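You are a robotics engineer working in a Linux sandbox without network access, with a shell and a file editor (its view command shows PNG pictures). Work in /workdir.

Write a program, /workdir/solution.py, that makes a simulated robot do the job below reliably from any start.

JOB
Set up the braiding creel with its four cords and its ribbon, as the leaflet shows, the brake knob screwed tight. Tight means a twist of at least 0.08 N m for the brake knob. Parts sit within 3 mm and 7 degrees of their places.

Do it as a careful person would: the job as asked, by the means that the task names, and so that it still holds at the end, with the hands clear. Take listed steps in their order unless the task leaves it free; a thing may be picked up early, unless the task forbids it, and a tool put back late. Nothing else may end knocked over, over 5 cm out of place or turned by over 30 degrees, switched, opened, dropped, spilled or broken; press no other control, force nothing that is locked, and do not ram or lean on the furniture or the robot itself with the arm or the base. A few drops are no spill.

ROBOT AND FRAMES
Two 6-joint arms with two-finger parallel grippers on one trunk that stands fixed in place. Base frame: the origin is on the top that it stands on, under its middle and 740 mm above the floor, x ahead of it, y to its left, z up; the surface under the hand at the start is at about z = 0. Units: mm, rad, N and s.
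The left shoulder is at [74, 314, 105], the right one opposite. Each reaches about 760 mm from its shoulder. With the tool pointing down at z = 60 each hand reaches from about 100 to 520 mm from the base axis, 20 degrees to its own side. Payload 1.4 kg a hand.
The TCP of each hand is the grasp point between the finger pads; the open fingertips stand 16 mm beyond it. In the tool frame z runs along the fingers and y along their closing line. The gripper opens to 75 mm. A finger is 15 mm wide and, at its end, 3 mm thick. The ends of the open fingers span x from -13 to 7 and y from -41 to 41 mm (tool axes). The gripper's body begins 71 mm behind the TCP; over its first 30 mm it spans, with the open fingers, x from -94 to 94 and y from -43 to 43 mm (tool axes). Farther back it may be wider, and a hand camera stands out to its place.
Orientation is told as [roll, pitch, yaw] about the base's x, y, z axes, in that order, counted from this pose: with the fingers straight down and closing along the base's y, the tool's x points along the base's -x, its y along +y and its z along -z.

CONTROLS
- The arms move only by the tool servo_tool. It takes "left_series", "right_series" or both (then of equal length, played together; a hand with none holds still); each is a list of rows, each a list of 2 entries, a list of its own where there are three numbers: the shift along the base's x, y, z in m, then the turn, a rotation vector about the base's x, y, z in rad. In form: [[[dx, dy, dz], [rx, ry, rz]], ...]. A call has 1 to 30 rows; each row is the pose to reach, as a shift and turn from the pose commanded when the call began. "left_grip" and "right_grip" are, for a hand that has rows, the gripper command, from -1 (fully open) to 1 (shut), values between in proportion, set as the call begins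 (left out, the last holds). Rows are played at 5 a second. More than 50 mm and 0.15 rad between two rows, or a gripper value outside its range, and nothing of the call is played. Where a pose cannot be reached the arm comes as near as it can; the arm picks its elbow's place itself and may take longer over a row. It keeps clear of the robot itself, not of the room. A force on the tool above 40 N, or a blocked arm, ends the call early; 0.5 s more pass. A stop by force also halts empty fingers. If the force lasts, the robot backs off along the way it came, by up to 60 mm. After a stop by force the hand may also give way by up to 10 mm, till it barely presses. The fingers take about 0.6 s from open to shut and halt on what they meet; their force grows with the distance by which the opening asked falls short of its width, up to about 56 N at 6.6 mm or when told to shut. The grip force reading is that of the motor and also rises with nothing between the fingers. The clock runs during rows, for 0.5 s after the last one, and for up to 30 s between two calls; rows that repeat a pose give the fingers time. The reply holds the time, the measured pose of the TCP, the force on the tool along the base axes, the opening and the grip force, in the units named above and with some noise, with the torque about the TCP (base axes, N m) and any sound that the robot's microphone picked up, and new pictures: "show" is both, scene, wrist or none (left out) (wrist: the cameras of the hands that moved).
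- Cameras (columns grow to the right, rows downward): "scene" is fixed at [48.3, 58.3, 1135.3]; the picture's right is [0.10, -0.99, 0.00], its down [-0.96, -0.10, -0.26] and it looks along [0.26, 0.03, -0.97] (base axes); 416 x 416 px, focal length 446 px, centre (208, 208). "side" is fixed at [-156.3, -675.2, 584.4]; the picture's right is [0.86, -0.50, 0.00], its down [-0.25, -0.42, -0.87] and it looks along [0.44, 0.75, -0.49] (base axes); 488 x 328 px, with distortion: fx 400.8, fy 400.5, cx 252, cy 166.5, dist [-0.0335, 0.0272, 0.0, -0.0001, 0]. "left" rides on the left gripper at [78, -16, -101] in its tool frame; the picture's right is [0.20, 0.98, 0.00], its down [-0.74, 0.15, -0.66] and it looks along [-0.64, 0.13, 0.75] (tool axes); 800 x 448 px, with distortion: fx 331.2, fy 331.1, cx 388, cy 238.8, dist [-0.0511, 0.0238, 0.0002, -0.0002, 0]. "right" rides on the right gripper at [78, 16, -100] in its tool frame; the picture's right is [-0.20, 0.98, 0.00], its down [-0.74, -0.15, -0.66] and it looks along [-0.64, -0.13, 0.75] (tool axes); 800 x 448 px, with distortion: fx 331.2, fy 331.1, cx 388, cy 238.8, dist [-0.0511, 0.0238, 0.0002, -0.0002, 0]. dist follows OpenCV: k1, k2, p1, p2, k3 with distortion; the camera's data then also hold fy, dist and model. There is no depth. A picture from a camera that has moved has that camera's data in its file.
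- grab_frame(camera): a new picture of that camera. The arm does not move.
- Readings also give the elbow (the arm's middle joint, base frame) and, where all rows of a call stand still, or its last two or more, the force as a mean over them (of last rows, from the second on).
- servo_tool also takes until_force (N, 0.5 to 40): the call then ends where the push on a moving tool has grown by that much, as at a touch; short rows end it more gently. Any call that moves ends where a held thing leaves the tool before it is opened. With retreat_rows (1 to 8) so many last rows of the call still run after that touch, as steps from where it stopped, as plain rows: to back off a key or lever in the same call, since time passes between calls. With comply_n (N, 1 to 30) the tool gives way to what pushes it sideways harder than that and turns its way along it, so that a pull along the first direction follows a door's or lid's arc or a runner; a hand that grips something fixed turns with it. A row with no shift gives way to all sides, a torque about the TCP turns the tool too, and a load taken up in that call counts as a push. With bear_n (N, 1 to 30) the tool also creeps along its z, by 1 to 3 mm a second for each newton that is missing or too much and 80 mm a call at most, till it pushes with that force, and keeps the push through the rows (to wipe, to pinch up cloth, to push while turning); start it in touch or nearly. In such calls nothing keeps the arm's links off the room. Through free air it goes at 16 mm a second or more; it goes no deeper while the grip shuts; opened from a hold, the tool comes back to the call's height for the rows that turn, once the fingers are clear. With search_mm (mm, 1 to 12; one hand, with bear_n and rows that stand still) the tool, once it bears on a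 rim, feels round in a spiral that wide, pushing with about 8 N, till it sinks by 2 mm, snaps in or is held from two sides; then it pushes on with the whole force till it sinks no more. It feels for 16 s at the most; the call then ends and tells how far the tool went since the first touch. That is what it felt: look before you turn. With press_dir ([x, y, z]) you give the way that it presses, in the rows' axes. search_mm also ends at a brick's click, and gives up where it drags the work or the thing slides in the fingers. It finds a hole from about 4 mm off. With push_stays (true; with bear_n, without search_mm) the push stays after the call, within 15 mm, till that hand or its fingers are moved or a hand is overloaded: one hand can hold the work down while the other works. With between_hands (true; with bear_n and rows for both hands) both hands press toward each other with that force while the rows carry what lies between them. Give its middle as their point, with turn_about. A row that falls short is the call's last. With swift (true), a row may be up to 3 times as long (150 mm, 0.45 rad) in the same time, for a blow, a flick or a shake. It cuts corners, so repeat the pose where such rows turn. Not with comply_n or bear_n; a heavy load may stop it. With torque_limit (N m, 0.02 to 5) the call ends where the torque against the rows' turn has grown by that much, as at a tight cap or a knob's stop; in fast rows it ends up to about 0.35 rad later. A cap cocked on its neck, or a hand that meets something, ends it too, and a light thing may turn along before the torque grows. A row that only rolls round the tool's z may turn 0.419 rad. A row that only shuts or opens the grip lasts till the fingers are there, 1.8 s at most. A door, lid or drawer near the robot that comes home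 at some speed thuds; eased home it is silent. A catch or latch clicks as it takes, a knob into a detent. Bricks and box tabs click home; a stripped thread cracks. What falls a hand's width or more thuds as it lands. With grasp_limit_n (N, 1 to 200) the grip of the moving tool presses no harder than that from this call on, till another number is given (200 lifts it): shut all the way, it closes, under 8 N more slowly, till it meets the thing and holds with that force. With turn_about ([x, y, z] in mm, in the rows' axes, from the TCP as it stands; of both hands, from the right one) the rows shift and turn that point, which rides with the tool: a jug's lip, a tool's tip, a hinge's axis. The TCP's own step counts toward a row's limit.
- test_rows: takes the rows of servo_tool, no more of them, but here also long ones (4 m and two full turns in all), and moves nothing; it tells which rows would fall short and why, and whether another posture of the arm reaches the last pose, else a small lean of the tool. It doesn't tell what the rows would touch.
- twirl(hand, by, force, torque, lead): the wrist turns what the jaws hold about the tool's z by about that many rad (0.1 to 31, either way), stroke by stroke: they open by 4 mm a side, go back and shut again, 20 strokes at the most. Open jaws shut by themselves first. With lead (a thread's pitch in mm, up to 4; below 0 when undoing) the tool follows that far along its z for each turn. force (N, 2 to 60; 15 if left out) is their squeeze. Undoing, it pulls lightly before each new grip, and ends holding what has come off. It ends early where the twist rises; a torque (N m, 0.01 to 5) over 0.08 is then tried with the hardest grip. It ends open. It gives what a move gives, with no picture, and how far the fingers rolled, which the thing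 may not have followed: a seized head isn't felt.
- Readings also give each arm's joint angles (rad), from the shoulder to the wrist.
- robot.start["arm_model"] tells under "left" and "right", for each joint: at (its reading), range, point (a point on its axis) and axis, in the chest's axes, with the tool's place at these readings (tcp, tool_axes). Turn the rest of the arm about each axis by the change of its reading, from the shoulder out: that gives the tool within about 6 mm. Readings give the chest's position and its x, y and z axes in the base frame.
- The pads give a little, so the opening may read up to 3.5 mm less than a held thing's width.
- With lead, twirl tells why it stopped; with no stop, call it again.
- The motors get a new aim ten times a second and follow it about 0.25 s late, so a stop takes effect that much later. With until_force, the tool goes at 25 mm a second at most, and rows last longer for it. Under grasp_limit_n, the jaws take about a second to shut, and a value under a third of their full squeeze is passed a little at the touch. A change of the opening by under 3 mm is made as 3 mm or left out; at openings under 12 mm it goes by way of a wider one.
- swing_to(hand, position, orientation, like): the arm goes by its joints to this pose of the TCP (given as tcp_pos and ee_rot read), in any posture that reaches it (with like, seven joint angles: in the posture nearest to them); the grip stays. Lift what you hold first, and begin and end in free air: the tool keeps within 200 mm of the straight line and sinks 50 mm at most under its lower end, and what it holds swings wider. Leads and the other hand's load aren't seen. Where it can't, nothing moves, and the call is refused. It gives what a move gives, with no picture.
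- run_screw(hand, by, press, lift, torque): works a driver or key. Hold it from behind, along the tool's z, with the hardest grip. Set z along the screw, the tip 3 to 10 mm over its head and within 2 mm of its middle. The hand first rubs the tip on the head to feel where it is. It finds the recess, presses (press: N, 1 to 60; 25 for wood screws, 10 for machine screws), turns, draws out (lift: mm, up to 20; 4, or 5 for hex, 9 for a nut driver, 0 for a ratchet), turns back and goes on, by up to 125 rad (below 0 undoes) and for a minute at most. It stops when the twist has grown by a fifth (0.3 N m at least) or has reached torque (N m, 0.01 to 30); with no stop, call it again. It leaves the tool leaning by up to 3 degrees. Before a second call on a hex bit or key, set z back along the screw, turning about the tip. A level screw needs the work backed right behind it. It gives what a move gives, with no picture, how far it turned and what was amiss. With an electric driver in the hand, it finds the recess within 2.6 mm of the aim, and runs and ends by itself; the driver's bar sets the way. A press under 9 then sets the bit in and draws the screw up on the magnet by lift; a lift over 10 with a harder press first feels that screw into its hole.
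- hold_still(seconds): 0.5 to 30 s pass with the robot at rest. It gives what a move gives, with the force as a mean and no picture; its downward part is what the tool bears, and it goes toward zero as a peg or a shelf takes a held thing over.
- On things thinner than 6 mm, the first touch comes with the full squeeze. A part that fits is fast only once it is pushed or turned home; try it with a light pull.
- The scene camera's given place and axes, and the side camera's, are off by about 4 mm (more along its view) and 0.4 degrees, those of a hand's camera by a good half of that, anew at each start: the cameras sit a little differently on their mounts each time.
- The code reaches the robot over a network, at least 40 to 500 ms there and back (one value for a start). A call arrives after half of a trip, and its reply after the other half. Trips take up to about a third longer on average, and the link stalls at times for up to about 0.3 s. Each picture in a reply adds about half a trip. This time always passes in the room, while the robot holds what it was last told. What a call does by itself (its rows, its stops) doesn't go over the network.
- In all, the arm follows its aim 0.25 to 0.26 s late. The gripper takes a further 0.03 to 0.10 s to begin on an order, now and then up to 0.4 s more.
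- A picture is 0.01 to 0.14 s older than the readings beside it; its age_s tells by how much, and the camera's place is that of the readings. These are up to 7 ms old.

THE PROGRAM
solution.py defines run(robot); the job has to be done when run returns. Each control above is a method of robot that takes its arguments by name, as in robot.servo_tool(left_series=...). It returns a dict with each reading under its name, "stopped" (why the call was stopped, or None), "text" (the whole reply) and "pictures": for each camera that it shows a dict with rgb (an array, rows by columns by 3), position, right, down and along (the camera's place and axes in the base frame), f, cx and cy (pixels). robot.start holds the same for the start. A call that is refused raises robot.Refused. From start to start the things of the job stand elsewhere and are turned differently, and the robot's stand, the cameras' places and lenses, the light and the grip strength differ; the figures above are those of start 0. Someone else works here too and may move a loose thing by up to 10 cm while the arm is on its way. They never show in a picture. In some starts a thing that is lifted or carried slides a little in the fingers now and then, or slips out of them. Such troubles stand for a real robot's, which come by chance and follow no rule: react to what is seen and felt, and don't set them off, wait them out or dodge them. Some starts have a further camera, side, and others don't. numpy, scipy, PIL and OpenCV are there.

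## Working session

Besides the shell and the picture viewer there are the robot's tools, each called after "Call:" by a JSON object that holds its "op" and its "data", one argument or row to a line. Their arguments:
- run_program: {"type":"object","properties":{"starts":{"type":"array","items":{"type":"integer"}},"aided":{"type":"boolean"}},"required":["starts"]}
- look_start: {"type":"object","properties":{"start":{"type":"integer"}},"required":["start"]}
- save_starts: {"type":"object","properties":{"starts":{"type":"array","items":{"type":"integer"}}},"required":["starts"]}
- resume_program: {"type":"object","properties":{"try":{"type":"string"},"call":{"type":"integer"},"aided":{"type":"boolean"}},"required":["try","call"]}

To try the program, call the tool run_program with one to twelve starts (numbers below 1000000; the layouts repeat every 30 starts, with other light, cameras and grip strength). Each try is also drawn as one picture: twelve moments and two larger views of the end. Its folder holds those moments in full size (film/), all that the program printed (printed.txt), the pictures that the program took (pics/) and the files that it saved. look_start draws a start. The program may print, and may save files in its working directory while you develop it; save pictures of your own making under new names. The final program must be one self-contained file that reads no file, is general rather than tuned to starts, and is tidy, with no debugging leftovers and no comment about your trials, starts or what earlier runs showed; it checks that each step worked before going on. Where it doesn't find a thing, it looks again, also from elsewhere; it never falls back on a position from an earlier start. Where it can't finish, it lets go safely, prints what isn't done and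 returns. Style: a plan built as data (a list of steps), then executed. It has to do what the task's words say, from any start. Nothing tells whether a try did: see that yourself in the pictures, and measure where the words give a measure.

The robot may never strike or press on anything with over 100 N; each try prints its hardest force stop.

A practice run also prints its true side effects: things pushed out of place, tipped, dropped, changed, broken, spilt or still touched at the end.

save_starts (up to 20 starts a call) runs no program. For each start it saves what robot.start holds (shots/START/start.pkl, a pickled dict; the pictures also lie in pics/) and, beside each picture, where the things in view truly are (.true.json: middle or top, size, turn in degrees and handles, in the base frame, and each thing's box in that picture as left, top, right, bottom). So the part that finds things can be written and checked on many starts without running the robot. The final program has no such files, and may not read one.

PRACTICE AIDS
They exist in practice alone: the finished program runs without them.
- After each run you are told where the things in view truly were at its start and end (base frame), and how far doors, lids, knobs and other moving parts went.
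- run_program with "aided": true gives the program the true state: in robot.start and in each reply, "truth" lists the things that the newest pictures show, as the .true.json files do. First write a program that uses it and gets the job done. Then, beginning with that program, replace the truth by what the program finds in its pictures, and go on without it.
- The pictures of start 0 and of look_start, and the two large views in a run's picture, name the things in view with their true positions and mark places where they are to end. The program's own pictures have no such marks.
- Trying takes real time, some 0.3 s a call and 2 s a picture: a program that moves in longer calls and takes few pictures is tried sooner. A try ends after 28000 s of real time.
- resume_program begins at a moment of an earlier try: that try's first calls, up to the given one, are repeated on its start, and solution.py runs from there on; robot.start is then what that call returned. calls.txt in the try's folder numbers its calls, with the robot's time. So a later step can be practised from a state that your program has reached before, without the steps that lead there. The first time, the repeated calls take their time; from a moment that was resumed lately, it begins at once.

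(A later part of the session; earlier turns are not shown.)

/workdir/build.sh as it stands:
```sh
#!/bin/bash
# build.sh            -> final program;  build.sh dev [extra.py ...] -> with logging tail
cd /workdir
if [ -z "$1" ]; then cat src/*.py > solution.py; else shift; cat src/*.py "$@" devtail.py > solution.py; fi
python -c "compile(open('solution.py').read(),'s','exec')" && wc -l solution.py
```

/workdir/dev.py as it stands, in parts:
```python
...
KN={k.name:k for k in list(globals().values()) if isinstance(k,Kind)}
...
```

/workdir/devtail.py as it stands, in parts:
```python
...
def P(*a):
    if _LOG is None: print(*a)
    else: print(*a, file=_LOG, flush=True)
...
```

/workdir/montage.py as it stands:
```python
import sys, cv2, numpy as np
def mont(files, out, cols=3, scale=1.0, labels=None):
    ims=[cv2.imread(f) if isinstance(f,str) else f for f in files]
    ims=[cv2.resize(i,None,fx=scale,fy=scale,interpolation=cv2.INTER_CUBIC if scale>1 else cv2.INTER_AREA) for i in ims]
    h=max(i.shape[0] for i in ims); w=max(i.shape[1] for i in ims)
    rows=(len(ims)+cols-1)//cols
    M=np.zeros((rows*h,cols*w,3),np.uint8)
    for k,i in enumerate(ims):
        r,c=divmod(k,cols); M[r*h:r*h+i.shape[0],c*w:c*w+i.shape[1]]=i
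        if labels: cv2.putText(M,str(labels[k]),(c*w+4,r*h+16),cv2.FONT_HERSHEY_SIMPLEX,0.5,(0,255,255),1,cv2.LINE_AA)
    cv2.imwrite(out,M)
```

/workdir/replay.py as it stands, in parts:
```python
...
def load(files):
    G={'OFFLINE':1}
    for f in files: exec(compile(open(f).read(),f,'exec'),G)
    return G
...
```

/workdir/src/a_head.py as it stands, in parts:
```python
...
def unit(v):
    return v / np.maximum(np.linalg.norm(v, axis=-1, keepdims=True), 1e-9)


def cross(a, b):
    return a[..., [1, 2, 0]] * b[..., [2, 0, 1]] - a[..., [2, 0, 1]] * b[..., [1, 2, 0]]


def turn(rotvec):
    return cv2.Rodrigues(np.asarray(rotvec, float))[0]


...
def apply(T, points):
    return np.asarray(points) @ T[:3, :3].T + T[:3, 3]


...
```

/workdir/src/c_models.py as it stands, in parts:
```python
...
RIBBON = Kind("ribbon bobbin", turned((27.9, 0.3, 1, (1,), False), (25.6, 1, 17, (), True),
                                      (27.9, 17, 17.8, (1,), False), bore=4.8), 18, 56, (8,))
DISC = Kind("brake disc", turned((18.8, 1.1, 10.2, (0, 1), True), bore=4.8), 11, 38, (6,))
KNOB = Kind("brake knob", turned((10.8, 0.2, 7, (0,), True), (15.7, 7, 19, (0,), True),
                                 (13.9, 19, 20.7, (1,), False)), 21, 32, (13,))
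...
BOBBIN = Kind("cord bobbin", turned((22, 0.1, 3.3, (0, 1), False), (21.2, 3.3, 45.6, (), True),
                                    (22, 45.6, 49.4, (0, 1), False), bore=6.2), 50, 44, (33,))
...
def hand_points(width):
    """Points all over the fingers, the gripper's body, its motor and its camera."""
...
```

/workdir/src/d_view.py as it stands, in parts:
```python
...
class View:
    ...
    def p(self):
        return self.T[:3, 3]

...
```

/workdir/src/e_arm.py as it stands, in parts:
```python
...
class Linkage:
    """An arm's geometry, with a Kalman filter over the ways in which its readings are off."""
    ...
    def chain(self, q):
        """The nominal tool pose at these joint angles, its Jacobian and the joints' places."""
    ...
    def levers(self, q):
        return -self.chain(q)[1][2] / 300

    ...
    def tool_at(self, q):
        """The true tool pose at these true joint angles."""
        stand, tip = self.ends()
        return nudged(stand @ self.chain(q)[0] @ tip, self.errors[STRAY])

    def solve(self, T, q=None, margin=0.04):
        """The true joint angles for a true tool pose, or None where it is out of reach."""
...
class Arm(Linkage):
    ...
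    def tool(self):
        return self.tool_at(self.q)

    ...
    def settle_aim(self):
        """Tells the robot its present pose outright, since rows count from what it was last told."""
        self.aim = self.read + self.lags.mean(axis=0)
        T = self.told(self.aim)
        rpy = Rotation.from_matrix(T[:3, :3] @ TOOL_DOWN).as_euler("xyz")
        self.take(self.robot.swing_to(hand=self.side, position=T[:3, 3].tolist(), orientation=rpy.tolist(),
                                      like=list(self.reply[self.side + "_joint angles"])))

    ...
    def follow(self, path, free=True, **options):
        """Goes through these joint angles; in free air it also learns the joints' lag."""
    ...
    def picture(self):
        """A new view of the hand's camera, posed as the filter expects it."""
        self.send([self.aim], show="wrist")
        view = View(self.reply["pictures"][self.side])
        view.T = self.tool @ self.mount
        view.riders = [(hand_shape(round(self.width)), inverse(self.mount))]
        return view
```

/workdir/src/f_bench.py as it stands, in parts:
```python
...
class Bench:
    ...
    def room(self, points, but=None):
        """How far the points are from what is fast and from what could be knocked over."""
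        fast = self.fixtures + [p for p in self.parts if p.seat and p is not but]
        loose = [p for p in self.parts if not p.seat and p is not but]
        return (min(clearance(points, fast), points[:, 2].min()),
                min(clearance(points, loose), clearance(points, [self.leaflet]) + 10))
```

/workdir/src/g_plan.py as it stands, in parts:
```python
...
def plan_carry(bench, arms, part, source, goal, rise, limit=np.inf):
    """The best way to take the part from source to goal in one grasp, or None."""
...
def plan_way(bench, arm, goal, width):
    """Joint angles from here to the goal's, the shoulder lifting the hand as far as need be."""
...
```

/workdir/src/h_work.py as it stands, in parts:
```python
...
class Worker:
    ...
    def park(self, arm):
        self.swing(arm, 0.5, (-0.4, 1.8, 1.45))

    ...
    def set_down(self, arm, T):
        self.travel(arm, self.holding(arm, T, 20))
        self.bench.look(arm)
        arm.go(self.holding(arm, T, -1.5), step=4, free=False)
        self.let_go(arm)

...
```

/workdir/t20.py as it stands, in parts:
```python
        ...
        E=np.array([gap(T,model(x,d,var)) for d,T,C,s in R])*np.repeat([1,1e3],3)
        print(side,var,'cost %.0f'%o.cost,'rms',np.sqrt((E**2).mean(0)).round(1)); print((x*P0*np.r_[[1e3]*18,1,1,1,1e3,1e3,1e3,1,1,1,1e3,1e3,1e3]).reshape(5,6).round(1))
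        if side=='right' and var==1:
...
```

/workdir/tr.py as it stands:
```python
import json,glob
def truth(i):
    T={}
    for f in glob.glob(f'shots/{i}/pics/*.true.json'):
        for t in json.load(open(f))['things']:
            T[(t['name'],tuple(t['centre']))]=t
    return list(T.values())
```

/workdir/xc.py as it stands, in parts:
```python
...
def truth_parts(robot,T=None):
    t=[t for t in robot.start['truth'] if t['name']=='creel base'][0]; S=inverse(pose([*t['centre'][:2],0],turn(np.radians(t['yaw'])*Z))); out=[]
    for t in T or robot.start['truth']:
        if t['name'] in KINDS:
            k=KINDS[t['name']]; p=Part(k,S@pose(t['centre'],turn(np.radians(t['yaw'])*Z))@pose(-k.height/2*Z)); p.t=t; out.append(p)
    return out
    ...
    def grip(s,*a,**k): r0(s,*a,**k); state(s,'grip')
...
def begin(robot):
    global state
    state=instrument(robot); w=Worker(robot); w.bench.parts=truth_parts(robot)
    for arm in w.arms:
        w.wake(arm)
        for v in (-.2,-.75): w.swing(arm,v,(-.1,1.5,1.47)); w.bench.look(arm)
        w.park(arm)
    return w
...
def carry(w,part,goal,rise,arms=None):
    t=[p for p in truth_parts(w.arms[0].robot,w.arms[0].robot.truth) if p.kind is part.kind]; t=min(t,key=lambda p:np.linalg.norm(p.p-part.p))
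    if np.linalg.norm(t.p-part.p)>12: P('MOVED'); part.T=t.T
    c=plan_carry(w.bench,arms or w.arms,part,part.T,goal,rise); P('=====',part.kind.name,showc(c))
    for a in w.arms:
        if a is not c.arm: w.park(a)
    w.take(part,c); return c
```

Call:
{"op": "run_program", "data": {
  "starts": [0,12],
  "aided": true
}}

```text
start 0: the program ran to its end; ended at 67 s after 32 calls; force stops 0; side effects: none; picture: runs/020_start0/film.png
truly, at the start (base frame, mm): creel base middle [390.0, 160.0, 61.0], turned 0.0 degrees; creel spindle middle [448.0, 512.0, 51.0], turned -178.0 degrees; cord bobbin middle [518.0, 498.0, 34.0], turned 35.0 degrees; creel spindle middle [513.0, 261.0, 51.0], turned 5.0 degrees; cord bobbin middle [319.0, 451.0, 34.0], turned 63.0 degrees; creel spindle middle [531.0, 390.0, 51.0], turned 6.0 degrees; cord bobbin middle [252.0, 353.0, 34.0], turned -113.0 degrees; creel spindle middle [500.0, 300.0, 52.0], turned -90.0 degrees; cord bobbin middle [352.0, 329.0, 34.0], turned -115.0 degrees; ribbon bobbin middle [377.0, -237.0, 18.0], turned 137.0 degrees; brake disc middle [343.0, -316.0, 15.0], turned -96.0 degrees; guide comb middle [460.0, -175.0, 36.0], turned -90.0 degrees; brake knob middle [526.0, -189.0, 20.0], turned 92.0 degrees; napkin middle [325.0, 663.0, 19.0], its own corners [[330.0, 776.0, 1.0], [367.0, 684.0, 1.0], [285.0, 569.0, 1.0], [240.0, 722.0, 1.0]], 33% lying open; blue work board middle [390.0, 100.0, 13.0], turned -90.0 degrees
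truly, at the end (base frame, mm): creel base middle [390.0, 160.0, 61.0], turned 0.0 degrees; creel spindle middle [448.0, 512.0, 51.0], turned -178.0 degrees; cord bobbin middle [518.0, 498.0, 34.0], turned 35.0 degrees; creel spindle middle [513.0, 261.0, 51.0], turned 5.0 degrees; cord bobbin middle [319.0, 451.0, 34.0], turned 63.0 degrees; creel spindle middle [531.0, 390.0, 51.0], turned 6.0 degrees; cord bobbin middle [252.0, 353.0, 34.0], turned -113.0 degrees; creel spindle middle [500.0, 300.0, 52.0], turned -90.0 degrees; cord bobbin middle [352.0, 329.0, 34.0], turned -115.0 degrees; ribbon bobbin middle [377.0, -237.0, 18.0], turned 137.0 degrees; brake disc middle [343.0, -316.0, 15.0], turned -96.0 degrees; guide comb middle [460.0, -175.0, 36.0], turned -90.0 degrees; brake knob middle [337.0, -91.0, 20.0], turned 49.0 degrees; blue work board middle [390.0, 100.0, 13.0], turned -90.0 degrees; napkin middle [325.0, 663.0, 19.0], its own corners [[330.0, 776.0, 1.0], [367.0, 684.0, 1.0], [285.0, 569.0, 1.0], [240.0, 722.0, 1.0]], 33% lying open; leaflet middle [674.0, 98.0, 133.0], turned -90.0 degrees
et('main') or _run)(px)
         ~~~~~~~~~~~~~~~~~~~~~~~~~~~~~~~^^^^
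  File "solution.py", line 1159, in main
    arm.follow(plan_way(w.bench,arm,q,40)); n+=1
    ~~~~~~~~~~^^^^^^^^^^^^^^^^^^^^^^^^^^^^
  File "solution.py", line 727, in follow
    self.send(aims + aims[-1:], **options)
    ~~~~~~~~~^^^^^^^^^^^^^^^^^^^^^^^^^^^^^
  File "solution.py", line 711, in send
    raise Trouble(f"the {self.side} arm was stopped: {self.reply['stopped']}")
<run_path>.Trouble: the right arm was stopped: stopped in row 4 (right hand): the held thing left the tool; the commanded pose is now the measured one

start 12: the program ran to its end; ended at 85 s after 35 calls; force stops 0; side effects: none; picture: runs/020_start12/film.png
truly, at the start (base frame, mm): creel base middle [340.0, 160.0, 61.0], turned 0.0 degrees; creel spindle middle [496.0, 407.0, 51.0], turned -20.0 degrees; cord bobbin middle [417.0, 502.0, 34.0], turned -98.0 degrees; creel spindle middle [313.0, 64.0, 51.0], turned 83.0 degrees; cord bobbin middle [243.0, 463.0, 34.0], turned -55.0 degrees; creel spindle middle [478.0, 520.0, 51.0], turned 20.0 degrees; cord bobbin middle [321.0, 418.0, 34.0], turned 8.0 degrees; creel spindle middle [483.0, 295.0, 51.0], turned -27.0 degrees; cord bobbin middle [265.0, 302.0, 34.0], turned -93.0 degrees; ribbon bobbin middle [344.0, -177.0, 18.0], turned -126.0 degrees; brake disc middle [242.0, -256.0, 15.0], turned -71.0 degrees; guide comb middle [410.0, -175.0, 36.0], turned -90.0 degrees; brake knob middle [322.0, -252.0, 20.0], turned -89.0 degrees; napkin middle [275.0, 663.0, 19.0], its own corners [[280.0, 776.0, 1.0], [317.0, 684.0, 1.0], [235.0, 569.0, 1.0], [190.0, 722.0, 1.0]], 33% lying open; blue work board middle [340.0, 100.0, 13.0], turned -90.0 degrees
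truly, at the end (base frame, mm): creel base middle [340.0, 160.0, 61.0], turned 0.0 degrees; creel spindle middle [496.0, 407.0, 51.0], turned -20.0 degrees; cord bobbin middle [417.0, 502.0, 34.0], turned -98.0 degrees; creel spindle middle [313.0, 64.0, 51.0], turned 83.0 degrees; cord bobbin middle [243.0, 463.0, 34.0], turned -55.0 degrees; creel spindle middle [478.0, 520.0, 51.0], turned 20.0 degrees; cord bobbin middle [321.0, 418.0, 34.0], turned 8.0 degrees; creel spindle middle [483.0, 295.0, 51.0], turned -27.0 degrees; cord bobbin middle [265.0, 302.0, 34.0], turned -93.0 degrees; ribbon bobbin middle [344.0, -177.0, 18.0], turned -126.0 degrees; brake disc middle [242.0, -256.0, 15.0], turned -71.0 degrees; guide comb middle [410.0, -175.0, 36.0], turned -90.0 degrees; brake knob middle [492.0, -238.0, 20.0], turned -24.0 degrees; napkin middle [275.0, 663.0, 19.0], its own corners [[280.0, 776.0, 1.0], [317.0, 684.0, 1.0], [235.0, 569.0, 1.0], [190.0, 722.0, 1.0]], 33% lying open; blue work board middle [340.0, 100.0, 13.0], turned -90.0 degrees
et('main') or _run)(px)
         ~~~~~~~~~~~~~~~~~~~~~~~~~~~~~~~^^^^
  File "solution.py", line 1159, in main
    arm.follow(plan_way(w.bench,arm,q,40)); n+=1
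    ~~~~~~~~~~^^^^^^^^^^^^^^^^^^^^^^^^^^^^
  File "solution.py", line 727, in follow
    self.send(aims + aims[-1:], **options)
    ~~~~~~~~~^^^^^^^^^^^^^^^^^^^^^^^^^^^^^
  File "solution.py", line 711, in send
    raise Trouble(f"the {self.side} arm was stopped: {self.reply['stopped']}")
<run_path>.Trouble: the right arm was stopped: stopped in row 5 (right hand): the held thing left the tool; the commanded pose is now the measured one
```

```bash
cd /workdir && python - <<'E'
import pickle,numpy as np
for r in ('020_start0','020_start12'):
    L=pickle.load(open(f'runs/{r}/log.pkl','rb'))
    for i,l in list(enumerate(L))[-15:]:
        r=l[2]; t=[t for t in r['truth'] if t['name']=='brake knob'][0]
        from scipy.spatial.transform import Rotation as R
        rel=R.from_euler('xyz',r['right_ee_rot']).inv().apply(np.array(t['centre'])-r['right_tcp_pos'])
        print(i,r['time'],len(l[1].get('right_series',[])),t['centre'],t['tilt'],rel.round(1),r['right_width'],r['right_finger_force'],l[1].get('right_grip'))
    print(r['text'][-700:] if 0 else [x for x in r['text'].split('\n') if not x.startswith(('left','right','chest'))])
E
```

```text
18 34.2 2 [526.0, -189.0, 20.0] 0 [ -3.5   5.8 -40.4] 48.0 0.0 None
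19 35.8 5 [526.0, -189.0, 20.0] 0 [  1.9   4.3 -18.5] 48.0 0.1 None
20 36.6 1 [526.0, -189.0, 20.0] 0 [  1.7   4.3 -18.4] 48.0 0.1 None
21 37.8 2 [526.0, -189.0, 20.0] 0 [  2.1   4.6 -11.7] 48.0 0.1 None
22 38.7 2 [526.0, -189.0, 20.0] 0 [  2.5   4.9 -11.4] 48.0 0.0 None
23 39.7 2 [526.0, -189.0, 20.0] 0 [ -0.7   4.7 -11. ] 48.0 0.0 None
24 42.1 5 [526.0, -189.0, 20.0] 0 [ -1.5   4.5 -10.3] 31.2 27.3 1.0
25 42.9 1 [526.0, -189.0, 20.0] 0 [ -1.5   4.6 -10.3] 31.2 27.8 None
26 44.5 4 [520.0, -190.0, 28.0] 1 [ -4.3   6.1 -12.6] 31.2 27.7 None
27 49.7 23 [494.0, -351.0, 277.0] 57 [ 5.5 14.2 11.3] 31.2 27.0 None
28 53.9 18 [362.0, -132.0, 158.0] 24 [-2.2 12.4 -1.5] 31.2 26.6 None
29 57.7 16 [242.0, -431.0, 200.0] 26 [  3.5  -8.2 -13.6] 31.2 26.9 None
30 60.5 11 [465.0, -503.0, 150.0] 18 [  3.5 -10.6 -10.8] 31.2 27.0 None
31 65.5 22 [248.0, -50.0, 135.0] 16 [ 2.4 26.1 -4.4] 31.2 26.8 None
32 67.4 23 [337.0, -91.0, 20.0] 180 [ -10.3   42.6 -147.2] 0.0 0.1 None
['time: 67.4', 'heard: thud', 'stopped in row 4 (right hand): the held thing left the tool; the commanded pose is now the measured one']
21 40.5 2 [322.0, -252.0, 20.0] 0 [  2.4  -1.5 -12.3] 48.1 0.0 None
22 42.9 5 [322.0, -251.0, 20.0] 0 [  3.   -0.5 -12.3] 31.3 25.5 1.0
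23 43.8 1 [322.0, -251.0, 20.0] 0 [  2.9  -0.5 -12.3] 31.3 25.9 None
24 45.6 4 [321.0, -251.0, 35.0] 1 [  2.2  -0.9 -13. ] 31.3 25.6 None
25 49.0 13 [400.0, -142.0, 151.0] 30 [  2.6  -4.9 -15.3] 31.3 25.8 None
26 53.0 16 [276.0, -433.0, 197.0] 33 [  1.7   3.2 -15.1] 31.3 25.9 None
27 56.0 11 [497.0, -511.0, 149.0] 29 [  0.6   5.  -15.6] 31.3 25.7 None
28 61.3 22 [290.0, -53.0, 135.0] 30 [ -1.1  -5.1 -16.7] 31.3 25.5 None
29 66.7 23 [408.0, -394.0, 302.0] 47 [  4.5   5.7 -17. ] 31.3 25.9 None
30 68.9 7 [487.0, -388.0, 246.0] 33 [  3.1   4.2 -15. ] 31.3 26.1 None
31 74.3 23 [239.0, -84.0, 210.0] 32 [  0.7  -6.2 -14.2] 31.3 25.6 None
32 75.3 1 [239.0, -83.0, 211.0] 32 [  1.1  -5.2 -13.9] 31.3 25.5 None
33 78.4 11 [301.0, -179.0, 224.0] 41 [  0.4  -3.9 -15.3] 31.3 25.7 None
34 82.4 16 [477.0, -230.0, 133.0] 13 [  0.8   0.7 -13. ] 31.3 25.6 None
35 84.7 16 [492.0, -238.0, 20.0] 180 [  94.2   36.8 -128.2] 0.0 0.0 None
['time: 84.7', 'heard: thud', 'stopped in row 5 (right hand): the held thing left the tool; the commanded pose is now the measured one']
```

```bash
cd /workdir && cat > e7.py <<'E'

def main(robot):
    w=begin(robot); rng=np.random.default_rng(1); out=[]; seg=0
    for arm,ks in ((w.right,(RIBBON,DISC,KNOB,RIBBON,DISC)),(w.left,(BOBBIN,)*5)):
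        n=0
        for k in ks:
            if n>=60: break
            w.bench.parts=truth_parts(robot,robot.truth)
            c=[p for p in w.bench.parts if p.kind is k and p.t['tilt'] in (0,180) and p.p[2]>-3 and plan_carry(w.bench,[arm],p,p.T,p.T,20)]
            if not c: continue
            part=min(c,key=lambda p:p.p[0]); seg+=1
            try:
                c=carry(w,part,part.T,20,[arm]); t0=arm.reply['time']
                while n<60:
                    q=np.array([rng.uniform(-.5,1.0),rng.uniform(-.4,1.1),rng.uniform(.4,2.0),rng.uniform(.3,1.4),np.pi/2+rng.uniform(-.6,.6),rng.uniform(-1.8,1.8)])
                    if arm is w.left: q[0]=-q[0]
                    q[0]*=arm.axes[0,2]
                    T=arm.tool_at(q); pts=apply(T,hand_points(40))
                    if T[2,2]>-.5 or not 100<T[2,3]<330 or min(w.bench.room(pts,part))<29 or pts[:,2].min()<90 or T[0,3]<-200 or T[0,3]>170: continue
                    arm.follow(plan_way(w.bench,arm,q,40)); n+=1
                    if n%10==0: arm.picture()
                    t=min([p for p in truth_parts(robot,robot.truth) if p.kind is k],key=lambda p:np.linalg.norm(p.p-(arm.tool@arm.grasp)[:3,3]))
                    out.append((arm.side,seg,arm.read,arm.lean.copy(),t.t,arm.aim,arm.grasp,arm.stand))
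                w.set_down(arm,c.source)
            except Trouble as e:
                P('TROUBLE',e,arm.reply['time']-t0); arm.held=None; arm.grip(60); arm.settle_aim(); w.park(arm); robot.grab_frame(camera='scene')
        w.park(arm)
        pickle.dump(out,open('cal.pkl','wb'))
E
./build.sh dev xc.py e7.py
```

```text
1212 solution.py
```

Call:
{"op": "run_program", "data": {
  "starts": [0,12],
  "aided": true
}}

```text
start 0: the program ran to its end; ended at 668 s after 204 calls; force stops 0; side effects: none; picture: runs/021_start0/film.png
truly, at the start (base frame, mm): creel base middle [390.0, 160.0, 61.0], turned 0.0 degrees; creel spindle middle [448.0, 512.0, 51.0], turned -178.0 degrees; cord bobbin middle [518.0, 498.0, 34.0], turned 35.0 degrees; creel spindle middle [513.0, 261.0, 51.0], turned 5.0 degrees; cord bobbin middle [319.0, 451.0, 34.0], turned 63.0 degrees; creel spindle middle [531.0, 390.0, 51.0], turned 6.0 degrees; cord bobbin middle [252.0, 353.0, 34.0], turned -113.0 degrees; creel spindle middle [500.0, 300.0, 52.0], turned -90.0 degrees; cord bobbin middle [352.0, 329.0, 34.0], turned -115.0 degrees; ribbon bobbin middle [377.0, -237.0, 18.0], turned 137.0 degrees; brake disc middle [343.0, -316.0, 15.0], turned -96.0 degrees; guide comb middle [460.0, -175.0, 36.0], turned -90.0 degrees; brake knob middle [526.0, -189.0, 20.0], turned 92.0 degrees; napkin middle [325.0, 663.0, 19.0], its own corners [[330.0, 776.0, 1.0], [367.0, 684.0, 1.0], [285.0, 569.0, 1.0], [240.0, 722.0, 1.0]], 33% lying open; blue work board middle [390.0, 100.0, 13.0], turned -90.0 degrees
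truly, at the end (base frame, mm): creel base middle [390.0, 160.0, 61.0], turned 0.0 degrees; creel spindle middle [448.0, 512.0, 51.0], turned -178.0 degrees; cord bobbin middle [518.0, 498.0, 34.0], turned 35.0 degrees; creel spindle middle [513.0, 261.0, 51.0], turned 5.0 degrees; cord bobbin middle [316.0, 450.0, 34.0], turned 66.0 degrees; creel spindle middle [531.0, 390.0, 51.0], turned 6.0 degrees; cord bobbin middle [559.0, -34.0, 29.0], turned -76.0 degrees; creel spindle middle [500.0, 300.0, 52.0], turned -90.0 degrees; cord bobbin middle [352.0, 329.0, 34.0], turned -115.0 degrees; ribbon bobbin middle [377.0, -232.0, 18.0], turned 143.0 degrees; brake disc middle [343.0, -316.0, 15.0], turned -96.0 degrees; guide comb middle [460.0, -175.0, 36.0], turned -90.0 degrees; brake knob middle [526.0, -189.0, 20.0], turned 92.0 degrees; napkin middle [325.0, 663.0, 19.0], its own corners [[330.0, 776.0, 1.0], [367.0, 684.0, 1.0], [285.0, 569.0, 1.0], [240.0, 722.0, 1.0]], 33% lying open; blue work board middle [390.0, 100.0, 13.0], turned -90.0 degrees

start 12: the program ran to its end; ended at 745 s after 231 calls; force stops 0; side effects: cr knob on the floor; picture: runs/021_start12/film.png
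truly, at the start (base frame, mm): creel base middle [340.0, 160.0, 61.0], turned 0.0 degrees; creel spindle middle [496.0, 407.0, 51.0], turned -20.0 degrees; cord bobbin middle [417.0, 502.0, 34.0], turned -98.0 degrees; creel spindle middle [313.0, 64.0, 51.0], turned 83.0 degrees; cord bobbin middle [243.0, 463.0, 34.0], turned -55.0 degrees; creel spindle middle [478.0, 520.0, 51.0], turned 20.0 degrees; cord bobbin middle [321.0, 418.0, 34.0], turned 8.0 degrees; creel spindle middle [483.0, 295.0, 51.0], turned -27.0 degrees; cord bobbin middle [265.0, 302.0, 34.0], turned -93.0 degrees; ribbon bobbin middle [344.0, -177.0, 18.0], turned -126.0 degrees; brake disc middle [242.0, -256.0, 15.0], turned -71.0 degrees; guide comb middle [410.0, -175.0, 36.0], turned -90.0 degrees; brake knob middle [322.0, -252.0, 20.0], turned -89.0 degrees; napkin middle [275.0, 663.0, 19.0], its own corners [[280.0, 776.0, 1.0], [317.0, 684.0, 1.0], [235.0, 569.0, 1.0], [190.0, 722.0, 1.0]], 33% lying open; blue work board middle [340.0, 100.0, 13.0], turned -90.0 degrees
truly, at the end (base frame, mm):
```

```bash
cd /workdir && for r in 021_start0 021_start12; do grep -E "TROUBLE|=====|Error|cpu" runs/$r/dev.txt; done
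```

```text
===== ribbon bobbin r t0 r-6/-6 c1.1
===== cord bobbin l t0 r4/4 c0.0
TROUBLE the left arm was stopped: stopped in row 11 (left hand): the held thing left the tool; the commanded pose is now the measured one 40.69999999999999
===== cord bobbin l t0 r1/1 c0.0
cpu 8 s, 204 calls
===== ribbon bobbin r t16 r0/0 c1.2
TROUBLE the right arm was stopped: stopped in row 22 (right hand): the held thing left the tool; the commanded pose is now the measured one 29.799999999999997
===== brake disc r t0 r-4/-4 c1.1
TROUBLE the right arm was stopped: stopped in row 16 (right hand): the held thing left the tool; the commanded pose is now the measured one 30.30000000000001
===== brake knob r t0 r-4/-4 c0.0
TROUBLE the right arm was stopped: stopped in row 5 (right hand): the held thing left the tool; the commanded pose is now the measured one 14.700000000000017
===== ribbon bobbin r t0 r1/1 c1.1
===== cord bobbin l t0 r-5/-5 c0.0
cpu 10 s, 231 calls
```

```bash
cd /workdir && cat > t21.py <<'E'
from dev import *
from scipy.optimize import least_squares
import sys
for run,lay in (('021_start0',0),('021_start12',12)):
  D=pickle.load(open(f'runs/{run}/cal.pkl','rb')); S=pickle.load(open(f'shots/{lay}/start.pkl','rb'))
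  for side in ('right','left'):
    R=[d for d in D if d[0]==side]; segs=sorted({d[1] for d in R}); L=Linkage(S,side,np.eye(4))
    def feats(d,names):
        q=d[2]; T,J,piv=L.chain(q); c=d[6]@np.r_[0,0,d[4]['size'][2]/2 if 0 else KN[{'brake knob':'brake knob'}.get(d[4]['name'],d[4]['name'])].height/2,1]; p=(T@c)[:3]
        ax=J[3:].T; Jp=cross(ax,p-piv).T
        g=lambda p,m,first: m*np.where(np.arange(6)<=first,cross(ax,p-piv)[:,2],0)
        lev=-(g((piv[1]+piv[2])/2,1.3,1)+g((piv[2]+piv[3])/2,1.,2)+g(piv[4],.8,3)+g(apply(T,(-40,0,-90)),.9,5))/np.array([1,900,500,100,100,100])
        return dict(q=q,lev=lev,lev0=L.levers(q),c=c,T=T,piv=piv)
    Fe=[feats(d,0) for d in R]
    blocks={'off':(6,.06),'flex':(6,.02),'flex0':(6,.02),'play':(6,.003),'standp':(3,5),'standr':(3,.02),'scale':(6,.01),'len':(9,2),'sin':(6,.01),'cos':(6,.01),'axis':(18,.004),'bend':(1,.01)}
    def run_fit(names,show=False):
        idx={};n=0
        for k in names: idx[k]=slice(n,n+blocks[k][0]); n+=blocks[k][0]
        def res(x):
            g=lambda k: x[idx[k]]*blocks[k][1] if k in idx else np.zeros(blocks[k][0]); out=[]
            for d,f in zip(R,Fe):
                q=f['q']; q=q+g('off')+g('flex')*f['lev']+g('flex0')*f['lev0']+g('play')*d[3]+g('scale')*(q-L.zero)+g('sin')*np.sin(2*q)+g('cos')*np.cos(2*q)
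                T,J,piv=L.chain(q); s=segs.index(d[1]); p=apply(T,f['c'][:3]+5*x[n+3*s:n+3*s+3])
                if 'len' in idx:
                    for k,(a,b) in enumerate(((1,2),(2,3),(3,4))):
                        u=unit(piv[b]-piv[a]); p=p+g('len')[3*k]*u+g('len')[3*k+1]*J[3:,1]+g('len')[3*k+2]*cross(u,J[3:,1])
                if 'axis' in idx:
                    for k in range(1,6):
                        u=J[3:,k-1] if abs(J[3:,k-1]@J[3:,k])<.5 else unit(piv[k]-piv[k-1]); v=unit(cross(u,J[3:,k])); p=p+cross(g('axis')[3*k]*u+g('axis')[3*k+1]*v,p-piv[k])
                p=L.pivots[0]+turn(g('standr'))@(p-L.pivots[0])+g('standp')
                out.append(np.array(d[4]['centre'])-p)
            return np.r_[np.concatenate(out)/.5,x]
        o=least_squares(res,np.zeros(n+3*len(segs)),method='lm'); E=o.fun[:3*len(R)].reshape(-1,3)*.5
        print(run,side,'+'.join(names[3:]),'cost %.0f'%o.cost,'rms',np.sqrt((E**2).mean(0)).round(2),' '.join('%s%s'%(k,(o.x[idx[k]]*blocks[k][1]*(1e3 if blocks[k][1]<1 else 1)).round(0).astype(int)) for k in names if show))
        return E
    B=['off','play','standp']
    run_fit(B+['flex0']); run_fit(B+['flex']); E=run_fit(B+['flex','standr'],1); run_fit(B+['flex','standr','scale'],1); run_fit(B+['flex','standr','len'],1); run_fit(B+['flex','standr','axis']); run_fit(B+['flex','standr','scale','sin','cos'])
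E
time python t21.py
```

```text
021_start0 right flex0 cost 2491 rms [2.35 1.34 3.63] 
021_start0 right flex cost 2465 rms [2.29 1.34 3.64] 
021_start0 right flex+standr cost 2315 rms [2.28 1.36 3.46] off[  -2  -13   -6 -125   -7    7] play[-2 -3 -2 -1 -1 -5] standp[-31  -2  10] flex[ 0  9  7 12 61  2] standr[-7  3  0]
021_start0 right flex+standr+scale cost 2220 rms [2.3  1.38 3.28] off[  -1  -88   63 -125   -6    7] play[-2 -3 -3 -1 -1 -4] standp[-31  -2   8] flex[  0  78 -54  10  42  -1] standr[-8  1  0] scale[ -2 -64   0 -24 -15  -7]
021_start0 right flex+standr+len cost 2287 rms [2.25 1.39 3.43] off[  -4  -23   23 -127   -5    7] play[-2 -3 -2 -1 -1 -6] standp[-31  -3  11] flex[  0  14 -10  18  45   2] standr[-7  4  0] len[-1  1  0  2  1 -1  2  1 -1]
021_start0 right flex+standr+axis cost 2230 rms [2.3  1.35 3.32] 
021_start0 right flex+standr+scale+sin+cos cost 1890 rms [2.18 1.3  2.94] 
021_start0 left flex0 cost 1056 rms [1.16 1.47 2.3 ] 
021_start0 left flex cost 1047 rms [1.17 1.45 2.28] 
021_start0 left flex+standr cost 855 rms [1.14 1.39 1.96] off[14 17 42 25 41 -7] play[-2 -2  0  0 -2  1] standp[10 -2 -1] flex[  0   5 -26   8  -8   5] standr[ -1 -21  -2]
021_start0 left flex+standr+scale cost 832 rms [1.14 1.33 1.95] off[ 9 10 44 29 41 -4] play[-3 -2  0  0 -2  1] standp[12 -3 -2] flex[  0   6 -26   5  -6   1] standr[ -2 -22  -1] scale[ 6  1 -2 -3  2 -9]
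021_start0 left flex+standr+len cost 834 rms [1.14 1.34 1.95] off[12 14 41 10 44 -7] play[-2 -2  0  0 -2  1] standp[ 9 -2  1] flex[  0   6 -24  15 -16   3] standr[ -2 -22  -1] len[ 0 -1  0  0 -1  0  2 -1 -3]
021_start0 left flex+standr+axis cost 827 rms [1.13 1.32 1.94] 
021_start0 left flex+standr+scale+sin+cos cost 785 rms [1.13 1.29 1.87] 
021_start12 right flex0 cost 757460 rms [54.2  43.03 34.12] 
021_start12 right flex cost 759577 rms [57.55 41.37 32.46] 
021_start12 right flex+standr cost 515096 rms [27.17 43.63 35.15] off[ 1784   267  -315  2727 -2498  -279] play[ 193  -21  -57   -9 -130 -228] standp[ 448  426 -553] flex[   0 -491 -405  849 2201  137] standr[ 352 -495  198]
021_start12 right flex+standr+scale cost 317613 rms [22.97 25.67 34.37] off[-260  -60 2203 -322 3065 -286] play[  88   23   -9   62   15 -103] standp[205 198 -98] flex[   0   88 -201   86 1800  149] standr[ 356 -665  -29] scale[ -233  -309  -885 -1377  -530 -1025]
021_start12 right flex+standr+len cost 322849 rms [22.74 27.09 32.44] off[-559 -373 -612 -278  194 -336] play[ 111   46    1   21 -106  -63] standp[ 218  209 -110] flex[   0  464 1381  706 2423  -21] standr[ 354 -643  -62] len[-252   15   -1 -228   15    1  -68   15    2]
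021_start12 right flex+standr+axis cost 344186 rms [29.02 27.11 27.42] 
021_start12 right flex+standr+scale+sin+cos cost 303979 rms [22.81 25.75 32.64] 
021_start12 left flex0 cost 377969 rms [33.1  29.73 30.33] 
021_start12 left flex cost 362132 rms [32.69 30.15 27.54] 
021_start12 left flex+standr cost 360941 rms [28.8  41.56 15.89] off[ 287  701 2590 1953  154  -13] play[ -95   -3  -53  -28 -206    5] standp[  1 170 313] flex[    0  -800 -2688   -66  -391    -4] standr[ 953 2035  -31]
021_start12 left flex+standr+scale cost 196681 rms [22.57 28.83  7.14] off[ -484  -424 -1299   570 -1703    17] play[-30  32  63 -27  -7  -6] standp[-253  383  267] flex[   0  123  107 -568 -707    7] standr[ 854 1181   54] scale[ -605  -939  -930  -449 -1174    -2]
021_start12 left flex+standr+len cost 209705 rms [23.04 29.46 15.03] off[ -781   198 -1120   153 -1507    23] play[-69  73 158 -66 -52 -15] standp[ 60 175 114] flex[   0 -486   19  -32 -403    2] standr[ 954 1309   87] len[-120  -27   -6 -187  -27    6  -54  -27   -1]
021_start12 left flex+standr+axis cost 229180 rms [27.87 27.88 12.03] 
021_start12 left flex+standr+scale+sin+cos cost 212066 rms [24.91 31.23  4.16] 
real	5m45.065s
user	5m45.077s
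sys	0m0.056s
```

```bash
cd /workdir && cat > t21.py <<'E'
from dev import *
import sys
def analyse(run,lay,side,sets,series=False):
    D=pickle.load(open(f'runs/{run}/cal.pkl','rb')); S=pickle.load(open(f'shots/{lay}/start.pkl','rb'))
    R=[d for d in D if d[0]==side]; segs=sorted({d[1] for d in R}); L=Linkage(S,side,np.eye(4))
    R=[d for d in R if np.linalg.norm(L.chain(d[2])[0][:3,3]-d[4]['centre'])<60]
    def rows(d,off):
        q=d[2]+off; T,J,piv=L.chain(q); p=apply(T@d[6],(0,0,KN[d[4]['name']].height/2)); ax=J[3:].T; Jp=cross(ax,p-piv).T
        g=lambda p,m,first: m*np.where(np.arange(6)<=first,cross(ax,p-piv)[:,2],0)
        lev=-(g((piv[1]+piv[2])/2,1.3,1)+g((piv[2]+piv[3])/2,1.,2)+g(piv[4],.8,3)+g(apply(T,(-40,0,-90)),.9,5))/np.array([1,900,500,100,100,100])
        ln=[];axs=[]
        for a in (1,2,3): u=unit(piv[a+1]-piv[a]); ln+=[u,ax[1],cross(u,ax[1])]
        for k in range(1,6):
            u=ax[k-1] if abs(ax[k-1]@ax[k])<.5 else unit(piv[k]-piv[k-1]); axs+=[cross(u,p-piv[k]),cross(unit(cross(u,ax[k])),p-piv[k])]
        seg=np.zeros((3,3*len(segs))); s=segs.index(d[1]); seg[:,3*s:3*s+3]=T[:3,:3]
        return p-Jp@off,dict(off=(Jp,.06),flex=(Jp*lev,.02),flex0=(Jp*L.levers(q),.02),play=(Jp*d[3],.003),standp=(np.eye(3),20),standr=(cross(np.eye(3),p-piv[0]).T,.02),scale=(Jp*(q-L.zero),.01),
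            sin=(np.c_[Jp*np.sin(2*q),Jp*np.cos(2*q)],.01),len=(np.array(ln).T,2),axis=(np.array(axs).T,.004),seg=(seg,5))
    for names in sets:
        off=np.zeros(6); w=np.ones(len(R))
        for it in range(12):
            if it in(0,2,4): Q=[rows(d,off) for d in R]
            A=np.array([np.hstack([f[k][0]*f[k][1] for k in names]) for p,f in Q]); y=np.array([np.array(d[4]['centre'])-p for d,(p,f) in zip(R,Q)])
            Aw=(A*w[:,None,None]).reshape(-1,A.shape[2])/.5; x=np.linalg.solve(Aw.T@Aw+np.eye(A.shape[2]),Aw.T@(y*w[:,None]).ravel()/.5)
            E=y-A@x; w=1/np.sqrt(1+(E**2).sum(1)/2); off=x[:6]*.06
        n=0; s=''
        for k in names:
            m=Q[0][1][k][0].shape[1]; sc=Q[0][1][k][1]; s+=' %s%s'%(k,(x[n:n+m]*sc*(1e3 if sc<1 else 1)).round().astype(int)); n+=m
        print(run[4:],side,len(R),'med',np.median(np.abs(E),0).round(2),s)
    if series: print(' '.join('%d:%s'%(d[1],(e@L.chain(d[2])[0][:3,:3]).round().astype(int)) for d,e in zip(R,E)))
B=['off','play','standp','seg']
for run,lay in (('021_start0',0),('021_start12',12)):
    for side in ('right','left'): analyse(run,lay,side,[B+['flex0'],B+['flex','standr','len','scale'],B+['flex','standr']],1)
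E
time python t21.py
```

```text
start0 right 60 med [1.49 0.78 1.98]  off[  -1   -5  -16 -105   -7    7] play[-2 -3 -1  0 -1  0] standp[-29  -2   7] seg[-1  1 10] flex0[ 0 12  5  4 47  8]
start0 right 60 med [1.16 0.69 1.8 ]  off[  -3   10    8 -124   -1    5] play[-2 -4 -1  0 -2  0] standp[-29  -2  10] seg[-1  1 13] flex[ 0  8 -4 19 37  1] standr[ -8 -22   0] len[ 0  1  0  1  1 -1  3  1  0] scale[ -5   5  -6  -2 -12  -7]
start0 right 60 med [1.4  0.68 2.47]  off[  -3   17   14 -115   -5    6] play[-2 -3 -1 -1 -2  0] standp[-28  -2   8] seg[-2  1 11] flex[  0  10 -14  11  43   2] standr[ -9 -22   0]
1:[ 0 -1 -8] 1:[ 2 -2 -5] 1:[ 0  0 -4] 1:[ 1  2 -5] 1:[ 2  0 -8] 1:[ 1  1 -6] 1:[ 0  0 -5] 1:[ 1 -1 -4] 1:[ 1  0 -8] 1:[ 0  1 -6] 1:[ 2 -2 -6] 1:[-1 -1  0] 1:[ 0  0 -1] 1:[0 0 0] 1:[ 0 -2  0] 1:[ 0 -1 -3] 1:[ 0  1 -1] 1:[ 0  0 -2] 1:[ 0  0 -1] 1:[-1  1 -7] 1:[1 0 0] 1:[ 0  0 -1] 1:[ 0  4 -1] 1:[ 0  0 -1] 1:[ 0  1 -1] 1:[ 0 -1  0] 1:[1 2 1] 1:[-1 -1 -2] 1:[1 0 0] 1:[ 0 -1  1] 1:[0 1 0] 1:[-1  1 -2] 1:[-1  1 -1] 1:[-2 -1  3] 1:[0 1 0] 1:[1 2 3] 1:[-1 -1  0] 1:[-2  1  3] 1:[ 0 -2  0] 1:[-2 -1  6] 1:[1 0 3] 1:[-3  0  6] 1:[-2  1  7] 1:[0 0 1] 1:[ 1 -1  4] 1:[0 0 3] 1:[0 0 4] 1:[ 0 -1  4] 1:[0 1 7] 1:[0 1 3] 1:[1 0 0] 1:[1 0 4] 1:[-1  2  5] 1:[0 1 5] 1:[2 0 0] 1:[0 0 3] 1:[ -6  12 -11] 1:[ 0 -1  3] 1:[-1  1  3] 1:[0 0 2]
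start0 left 60 med [0.74 0.69 1.42]  off[16 -9 21 27 41 -5] play[-2 -1  1  0 -2  1] standp[ 7 -2 -3] seg[ 2  0 -1  1  1  4] flex0[  0  10 -16  14 -19   5]
start0 left 60 med [0.82 0.5  1.11]  off[ 8  9 32 15 52 -6] play[-2 -1  1  1 -2  0] standp[11 -2 -2] seg[ 1  1 -3  1  0  2] flex[  0  11 -10   5  -8   0] standr[ -2 -21  -1] len[ 1 -1  0 -1 -1  0 -1 -1 -1] scale[ 4 -2 -2 10 12 -4]
start0 left 60 med [0.85 0.55 1.42]  off[15 11 50 18 43 -6] play[-2 -2  0  0 -3  0] standp[ 9 -2 -1] seg[2 1 0 1 0 4] flex[  0   8 -28  10 -12   2] standr[ -2 -21  -2]
2:[-2 -1 -1] 2:[0 3 1] 2:[-1  0  0] 2:[-1 -1 -1] 2:[0 0 0] 2:[0 0 0] 2:[0 0 0] 2:[1 0 0] 2:[2 0 1] 3:[-3 -1 -4] 3:[-2 -1 -3] 3:[-3  0 -5] 3:[-3 -1 -5] 3:[-2  0 -4] 3:[-3  0 -4] 3:[-3 -1 -4] 3:[-2  0 -4] 3:[-3 -1 -3] 3:[-3  0 -4] 3:[-2  1 -4] 3:[-1  1 -4] 3:[-2  0 -4] 3:[-2  0 -5] 3:[ 0  0 -3] 3:[ 0 -1 -1] 3:[ 1  0 -2] 3:[ 0  0 -1] 3:[-1  0 -3] 3:[ 0  0 -2] 3:[ 0  0 -2] 3:[ 0  0 -2] 3:[ 0  1 -2] 3:[ 1  0 -1] 3:[ 0  0 -2] 3:[ 1 -1 -3] 3:[0 0 0] 3:[0 1 1] 3:[0 0 1] 3:[2 0 2] 3:[0 1 2] 3:[0 0 1] 3:[0 1 2] 3:[0 0 2] 3:[0 0 1] 3:[-1  0  1] 3:[1 1 2] 3:[1 0 2] 3:[3 0 1] 3:[0 0 2] 3:[1 0 1] 3:[-1  2  1] 3:[2 2 1] 3:[ 2 -1  2] 3:[-1  0  0] 3:[1 0 2] 3:[-1  0  1] 3:[ 0 -1  0] 3:[1 0 3] 3:[1 1 2] 3:[0 0 2]
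start12 right 16 med [0.19 0.25 0.46]  off[-1 -6 -7 21 -1  5] play[-3 -1  0 -1  1  0] standp[ 3 -1 -5] seg[-1  0  1  0  0 -1 -2  0  1  0  0  0] flex0[ 0  4  5 -6  4 -2]
start12 right 16 med [0.21 0.21 0.27]  off[ 0 27  4 22 -1  4] play[-3 -1  0 -1  0  0] standp[ 5 -1 -3] seg[-1  0  1  0  0  0 -1  0  2  0  0  0] flex[  0   1 -10   5   1   0] standr[  2 -23   0] len[ 0  0  0  0  0  0 -1  0 -1] scale[-3 -1  3  1  1  1]
start12 right 16 med [0.23 0.19 0.26]  off[ 0 23 -3 28 -1  4] play[-3 -1  0  0  0  0] standp[ 6 -1 -3] seg[-2  0  1  0  0  0 -1  0  2  0  0  0] flex[ 0  1 -1  2  2  0] standr[  2 -24   0]
1:[1 0 0] 1:[ 0  0 -1] 1:[0 0 0] 1:[0 0 0] 1:[0 0 0] 1:[ 0 -1  0] 2:[-1  0  0] 2:[ 0 -1  0] 2:[0 0 0] 2:[0 0 0] 2:[1 1 0] 2:[0 0 0] 3:[0 0 0] 3:[0 0 0] 3:[0 0 0] 3:[0 0 0]Traceback (most recent call last):
  File "/workdir/t21.py", line 32, in <module>
    for side in ('right','left'): analyse(run,lay,side,[B+['flex0'],B+['flex','standr','len','scale'],B+['flex','standr']],1)
                                  ~~~~~~~^^^^^^^^^^^^^^^^^^^^^^^^^^^^^^^^^^^^^^^^^^^^^^^^^^^^^^^^^^^^^^^^^^^^^^^^^^^^^^^^^^^^
  File "/workdir/t21.py", line 23, in analyse
    Aw=(A*w[:,None,None]).reshape(-1,A.shape[2])/.5; x=np.linalg.solve(Aw.T@Aw+np.eye(A.shape[2]),Aw.T@(y*w[:,None]).ravel()/.5)
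                                     ~~~~~~~^^^
IndexError: tuple index out of range

real	0m0.861s
user	0m0.936s
sys	0m0.060s
```

```bash
cd /workdir && cat > t22.py <<'E'
from dev import *
for run,lay in (('021_start0',0),('021_start12',12)):
  D=pickle.load(open(f'runs/{run}/cal.pkl','rb')); S=pickle.load(open(f'shots/{lay}/start.pkl','rb'))
  for side in ('right','left'):
    R=[d for d in D if d[0]==side]; L=Linkage(S,side,np.eye(4))
    lag=np.array([d[5]-d[2] for d in R])*1e3; lean=np.array([d[3] for d in R]); G=[];G0=[]
    for d in R:
        T,J,piv=L.chain(d[2]); ax=J[3:].T; g=lambda p,m,first: m*np.where(np.arange(6)<=first,cross(ax,p-piv)[:,2],0)
        G.append(-(g((piv[1]+piv[2])/2,1.3,1)+g((piv[2]+piv[3])/2,1.,2)+g(piv[4],.8,3)+g(apply(T,(-40,0,-90)),.9,5))/np.array([1,900,500,100,100,100])); G0.append(L.levers(d[2]))
    G=np.array(G);G0=np.array(G0); print(run,side)
    for j in range(6):
        s='  j%d'%(j+1)
        for g in (G,G0):
            A=np.c_[np.ones(len(R)),lean[:,j],g[:,j],lean[:,j]*np.abs(g[:,j])]; w=np.ones(len(R))
            for _ in range(10): x=np.linalg.lstsq(A*w[:,None],lag[:,j]*w,rcond=1e-6)[0]; e=lag[:,j]-A@x; w=1/np.sqrt(1+(e/3)**2)
            s+='  %-28s mad %.1f g[%.1f %.1f]'%(x.round(1),np.median(np.abs(e)),g[:,j].min(),g[:,j].max())
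        print(s)
E
python t22.py
```

```text
021_start0 right
  j1  [0.  3.8 0.  0. ]            mad 1.5 g[-0.0 -0.0]  [0.  3.8 0.  0. ]            mad 1.5 g[-0.0 -0.0]
  j2  [ 4.9  8.  -8.3 11. ]        mad 2.8 g[0.3 1.5]  [ 8.6  6.6 -8.5  8.7]        mad 2.7 g[0.6 1.8]
  j3  [-41.4  12.7  30.6  -0.4]    mad 5.7 g[1.1 1.4]  [-19.2  12.7  15.4   0.3]    mad 5.7 g[0.6 1.5]
  j4  [ 5.   9.7 -7.8  3.6]        mad 3.5 g[0.0 1.7]  [  0.6  10.5 -16.2  11.5]    mad 3.4 g[-0.2 0.6]
  j5  [ -0.1  11.2 -22.1   3.4]    mad 1.8 g[-0.3 0.3]  [ -0.2  11.5 -16.2   6.8]    mad 1.8 g[-0.4 0.3]
  j6  [  1.1  12.8 -77.   62.4]    mad 2.7 g[-0.0 0.0]  [  1.1  12.8 -19.   15.5]    mad 2.7 g[-0.1 0.1]
021_start0 left
  j1  [0.  2.9 0.  0. ]            mad 2.1 g[0.0 0.0]  [0.  2.9 0.  0. ]            mad 2.1 g[0.0 0.0]
  j2  [-1.1  0.3 -4.8 20.6]        mad 2.7 g[0.3 1.6]  [ 0.  -3.2 -2.4 15.7]        mad 3.5 g[0.6 2.2]
  j3  [  0.8 -10.2  -2.8  18.6]    mad 4.9 g[1.1 1.5]  [-5.8 10.4  3.2  2.7]        mad 3.7 g[0.7 1.5]
  j4  [ 3.2  4.9 -6.5  8.4]        mad 2.0 g[0.3 1.8]  [ -1.5   8.5 -10.1  19.3]    mad 2.3 g[-0.1 0.7]
  j5  [  0.4  11.1 -22.9  11.8]    mad 2.4 g[-0.3 0.4]  [  0.9  11.1 -23.3  13.6]    mad 2.4 g[-0.4 0.4]
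  j6  [  -0.2   13.4 -169.3 -175.5] mad 2.5 g[-0.0 0.0]  [ -0.2  13.4 -41.3 -42.8]    mad 2.5 g[-0.1 0.1]
021_start12 right
  j1  [0.4 4.6 0.  0. ]            mad 2.1 g[-0.0 -0.0]  [0.4 4.6 0.  0. ]            mad 2.1 g[-0.0 -0.0]
  j2  [-2.7 -3.7 -3.5 23.7]        mad 2.7 g[0.3 1.5]  [ 2.7 -4.4 -5.2 16.1]        mad 2.7 g[0.7 1.9]
  j3  [-29.3  13.1  20.1   0.4]    mad 4.3 g[1.1 1.5]  [-15.8  18.   11.   -3.2]    mad 4.5 g[0.7 1.4]
  j4  [ 4.3  7.4 -5.9  4.5]        mad 4.1 g[0.3 1.8]  [  1.8   9.8 -15.5  10.3]    mad 3.2 g[-0.1 0.6]
  j5  [  0.9   9.4 -21.3  14.2]    mad 1.6 g[-0.3 0.3]  [  0.1  11.1 -20.9   7.8]    mad 1.9 g[-0.4 0.4]
  j6  [   0.6   12.  -136.7   97.6] mad 1.9 g[-0.0 0.0]  [  0.6  11.9 -33.4  24.7]    mad 1.8 g[-0.1 0.1]
021_start12 left
  j1  [-8.2  4.6  0.   0. ]        mad 3.2 g[-0.0 -0.0]  [-8.2  4.6  0.   0. ]        mad 3.2 g[0.0 0.0]
  j2  [  3.4  -3.5 -13.6  24.6]    mad 4.9 g[0.3 1.5]  [ 0.  -0.5 -3.9 12.5]        mad 4.9 g[0.6 2.0]
  j3  [ -9.9 -37.4  11.4  42.2]    mad 7.7 g[1.2 1.5]  [ 4.9 -5.4  0.7 20.4]        mad 7.8 g[0.7 1.5]
  j4  [ -5.3   0.2 -12.1  10.4]    mad 7.3 g[0.3 1.7]  [-23.5  18.1   9.3 -14.4]    mad 7.8 g[-0.1 0.6]
  j5  [ -8.5  11.7 -21.9 -19.9]    mad 8.2 g[-0.4 0.4]  [-6.3 12.4 21.6  9. ]        mad 6.4 g[-0.3 0.4]
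  j6  [  -8.9   15.8 -349.9 -247.2] mad 2.8 g[-0.0 0.0]  [ -8.9  15.9 -85.1 -61. ]    mad 2.8 g[-0.1 0.1]
```

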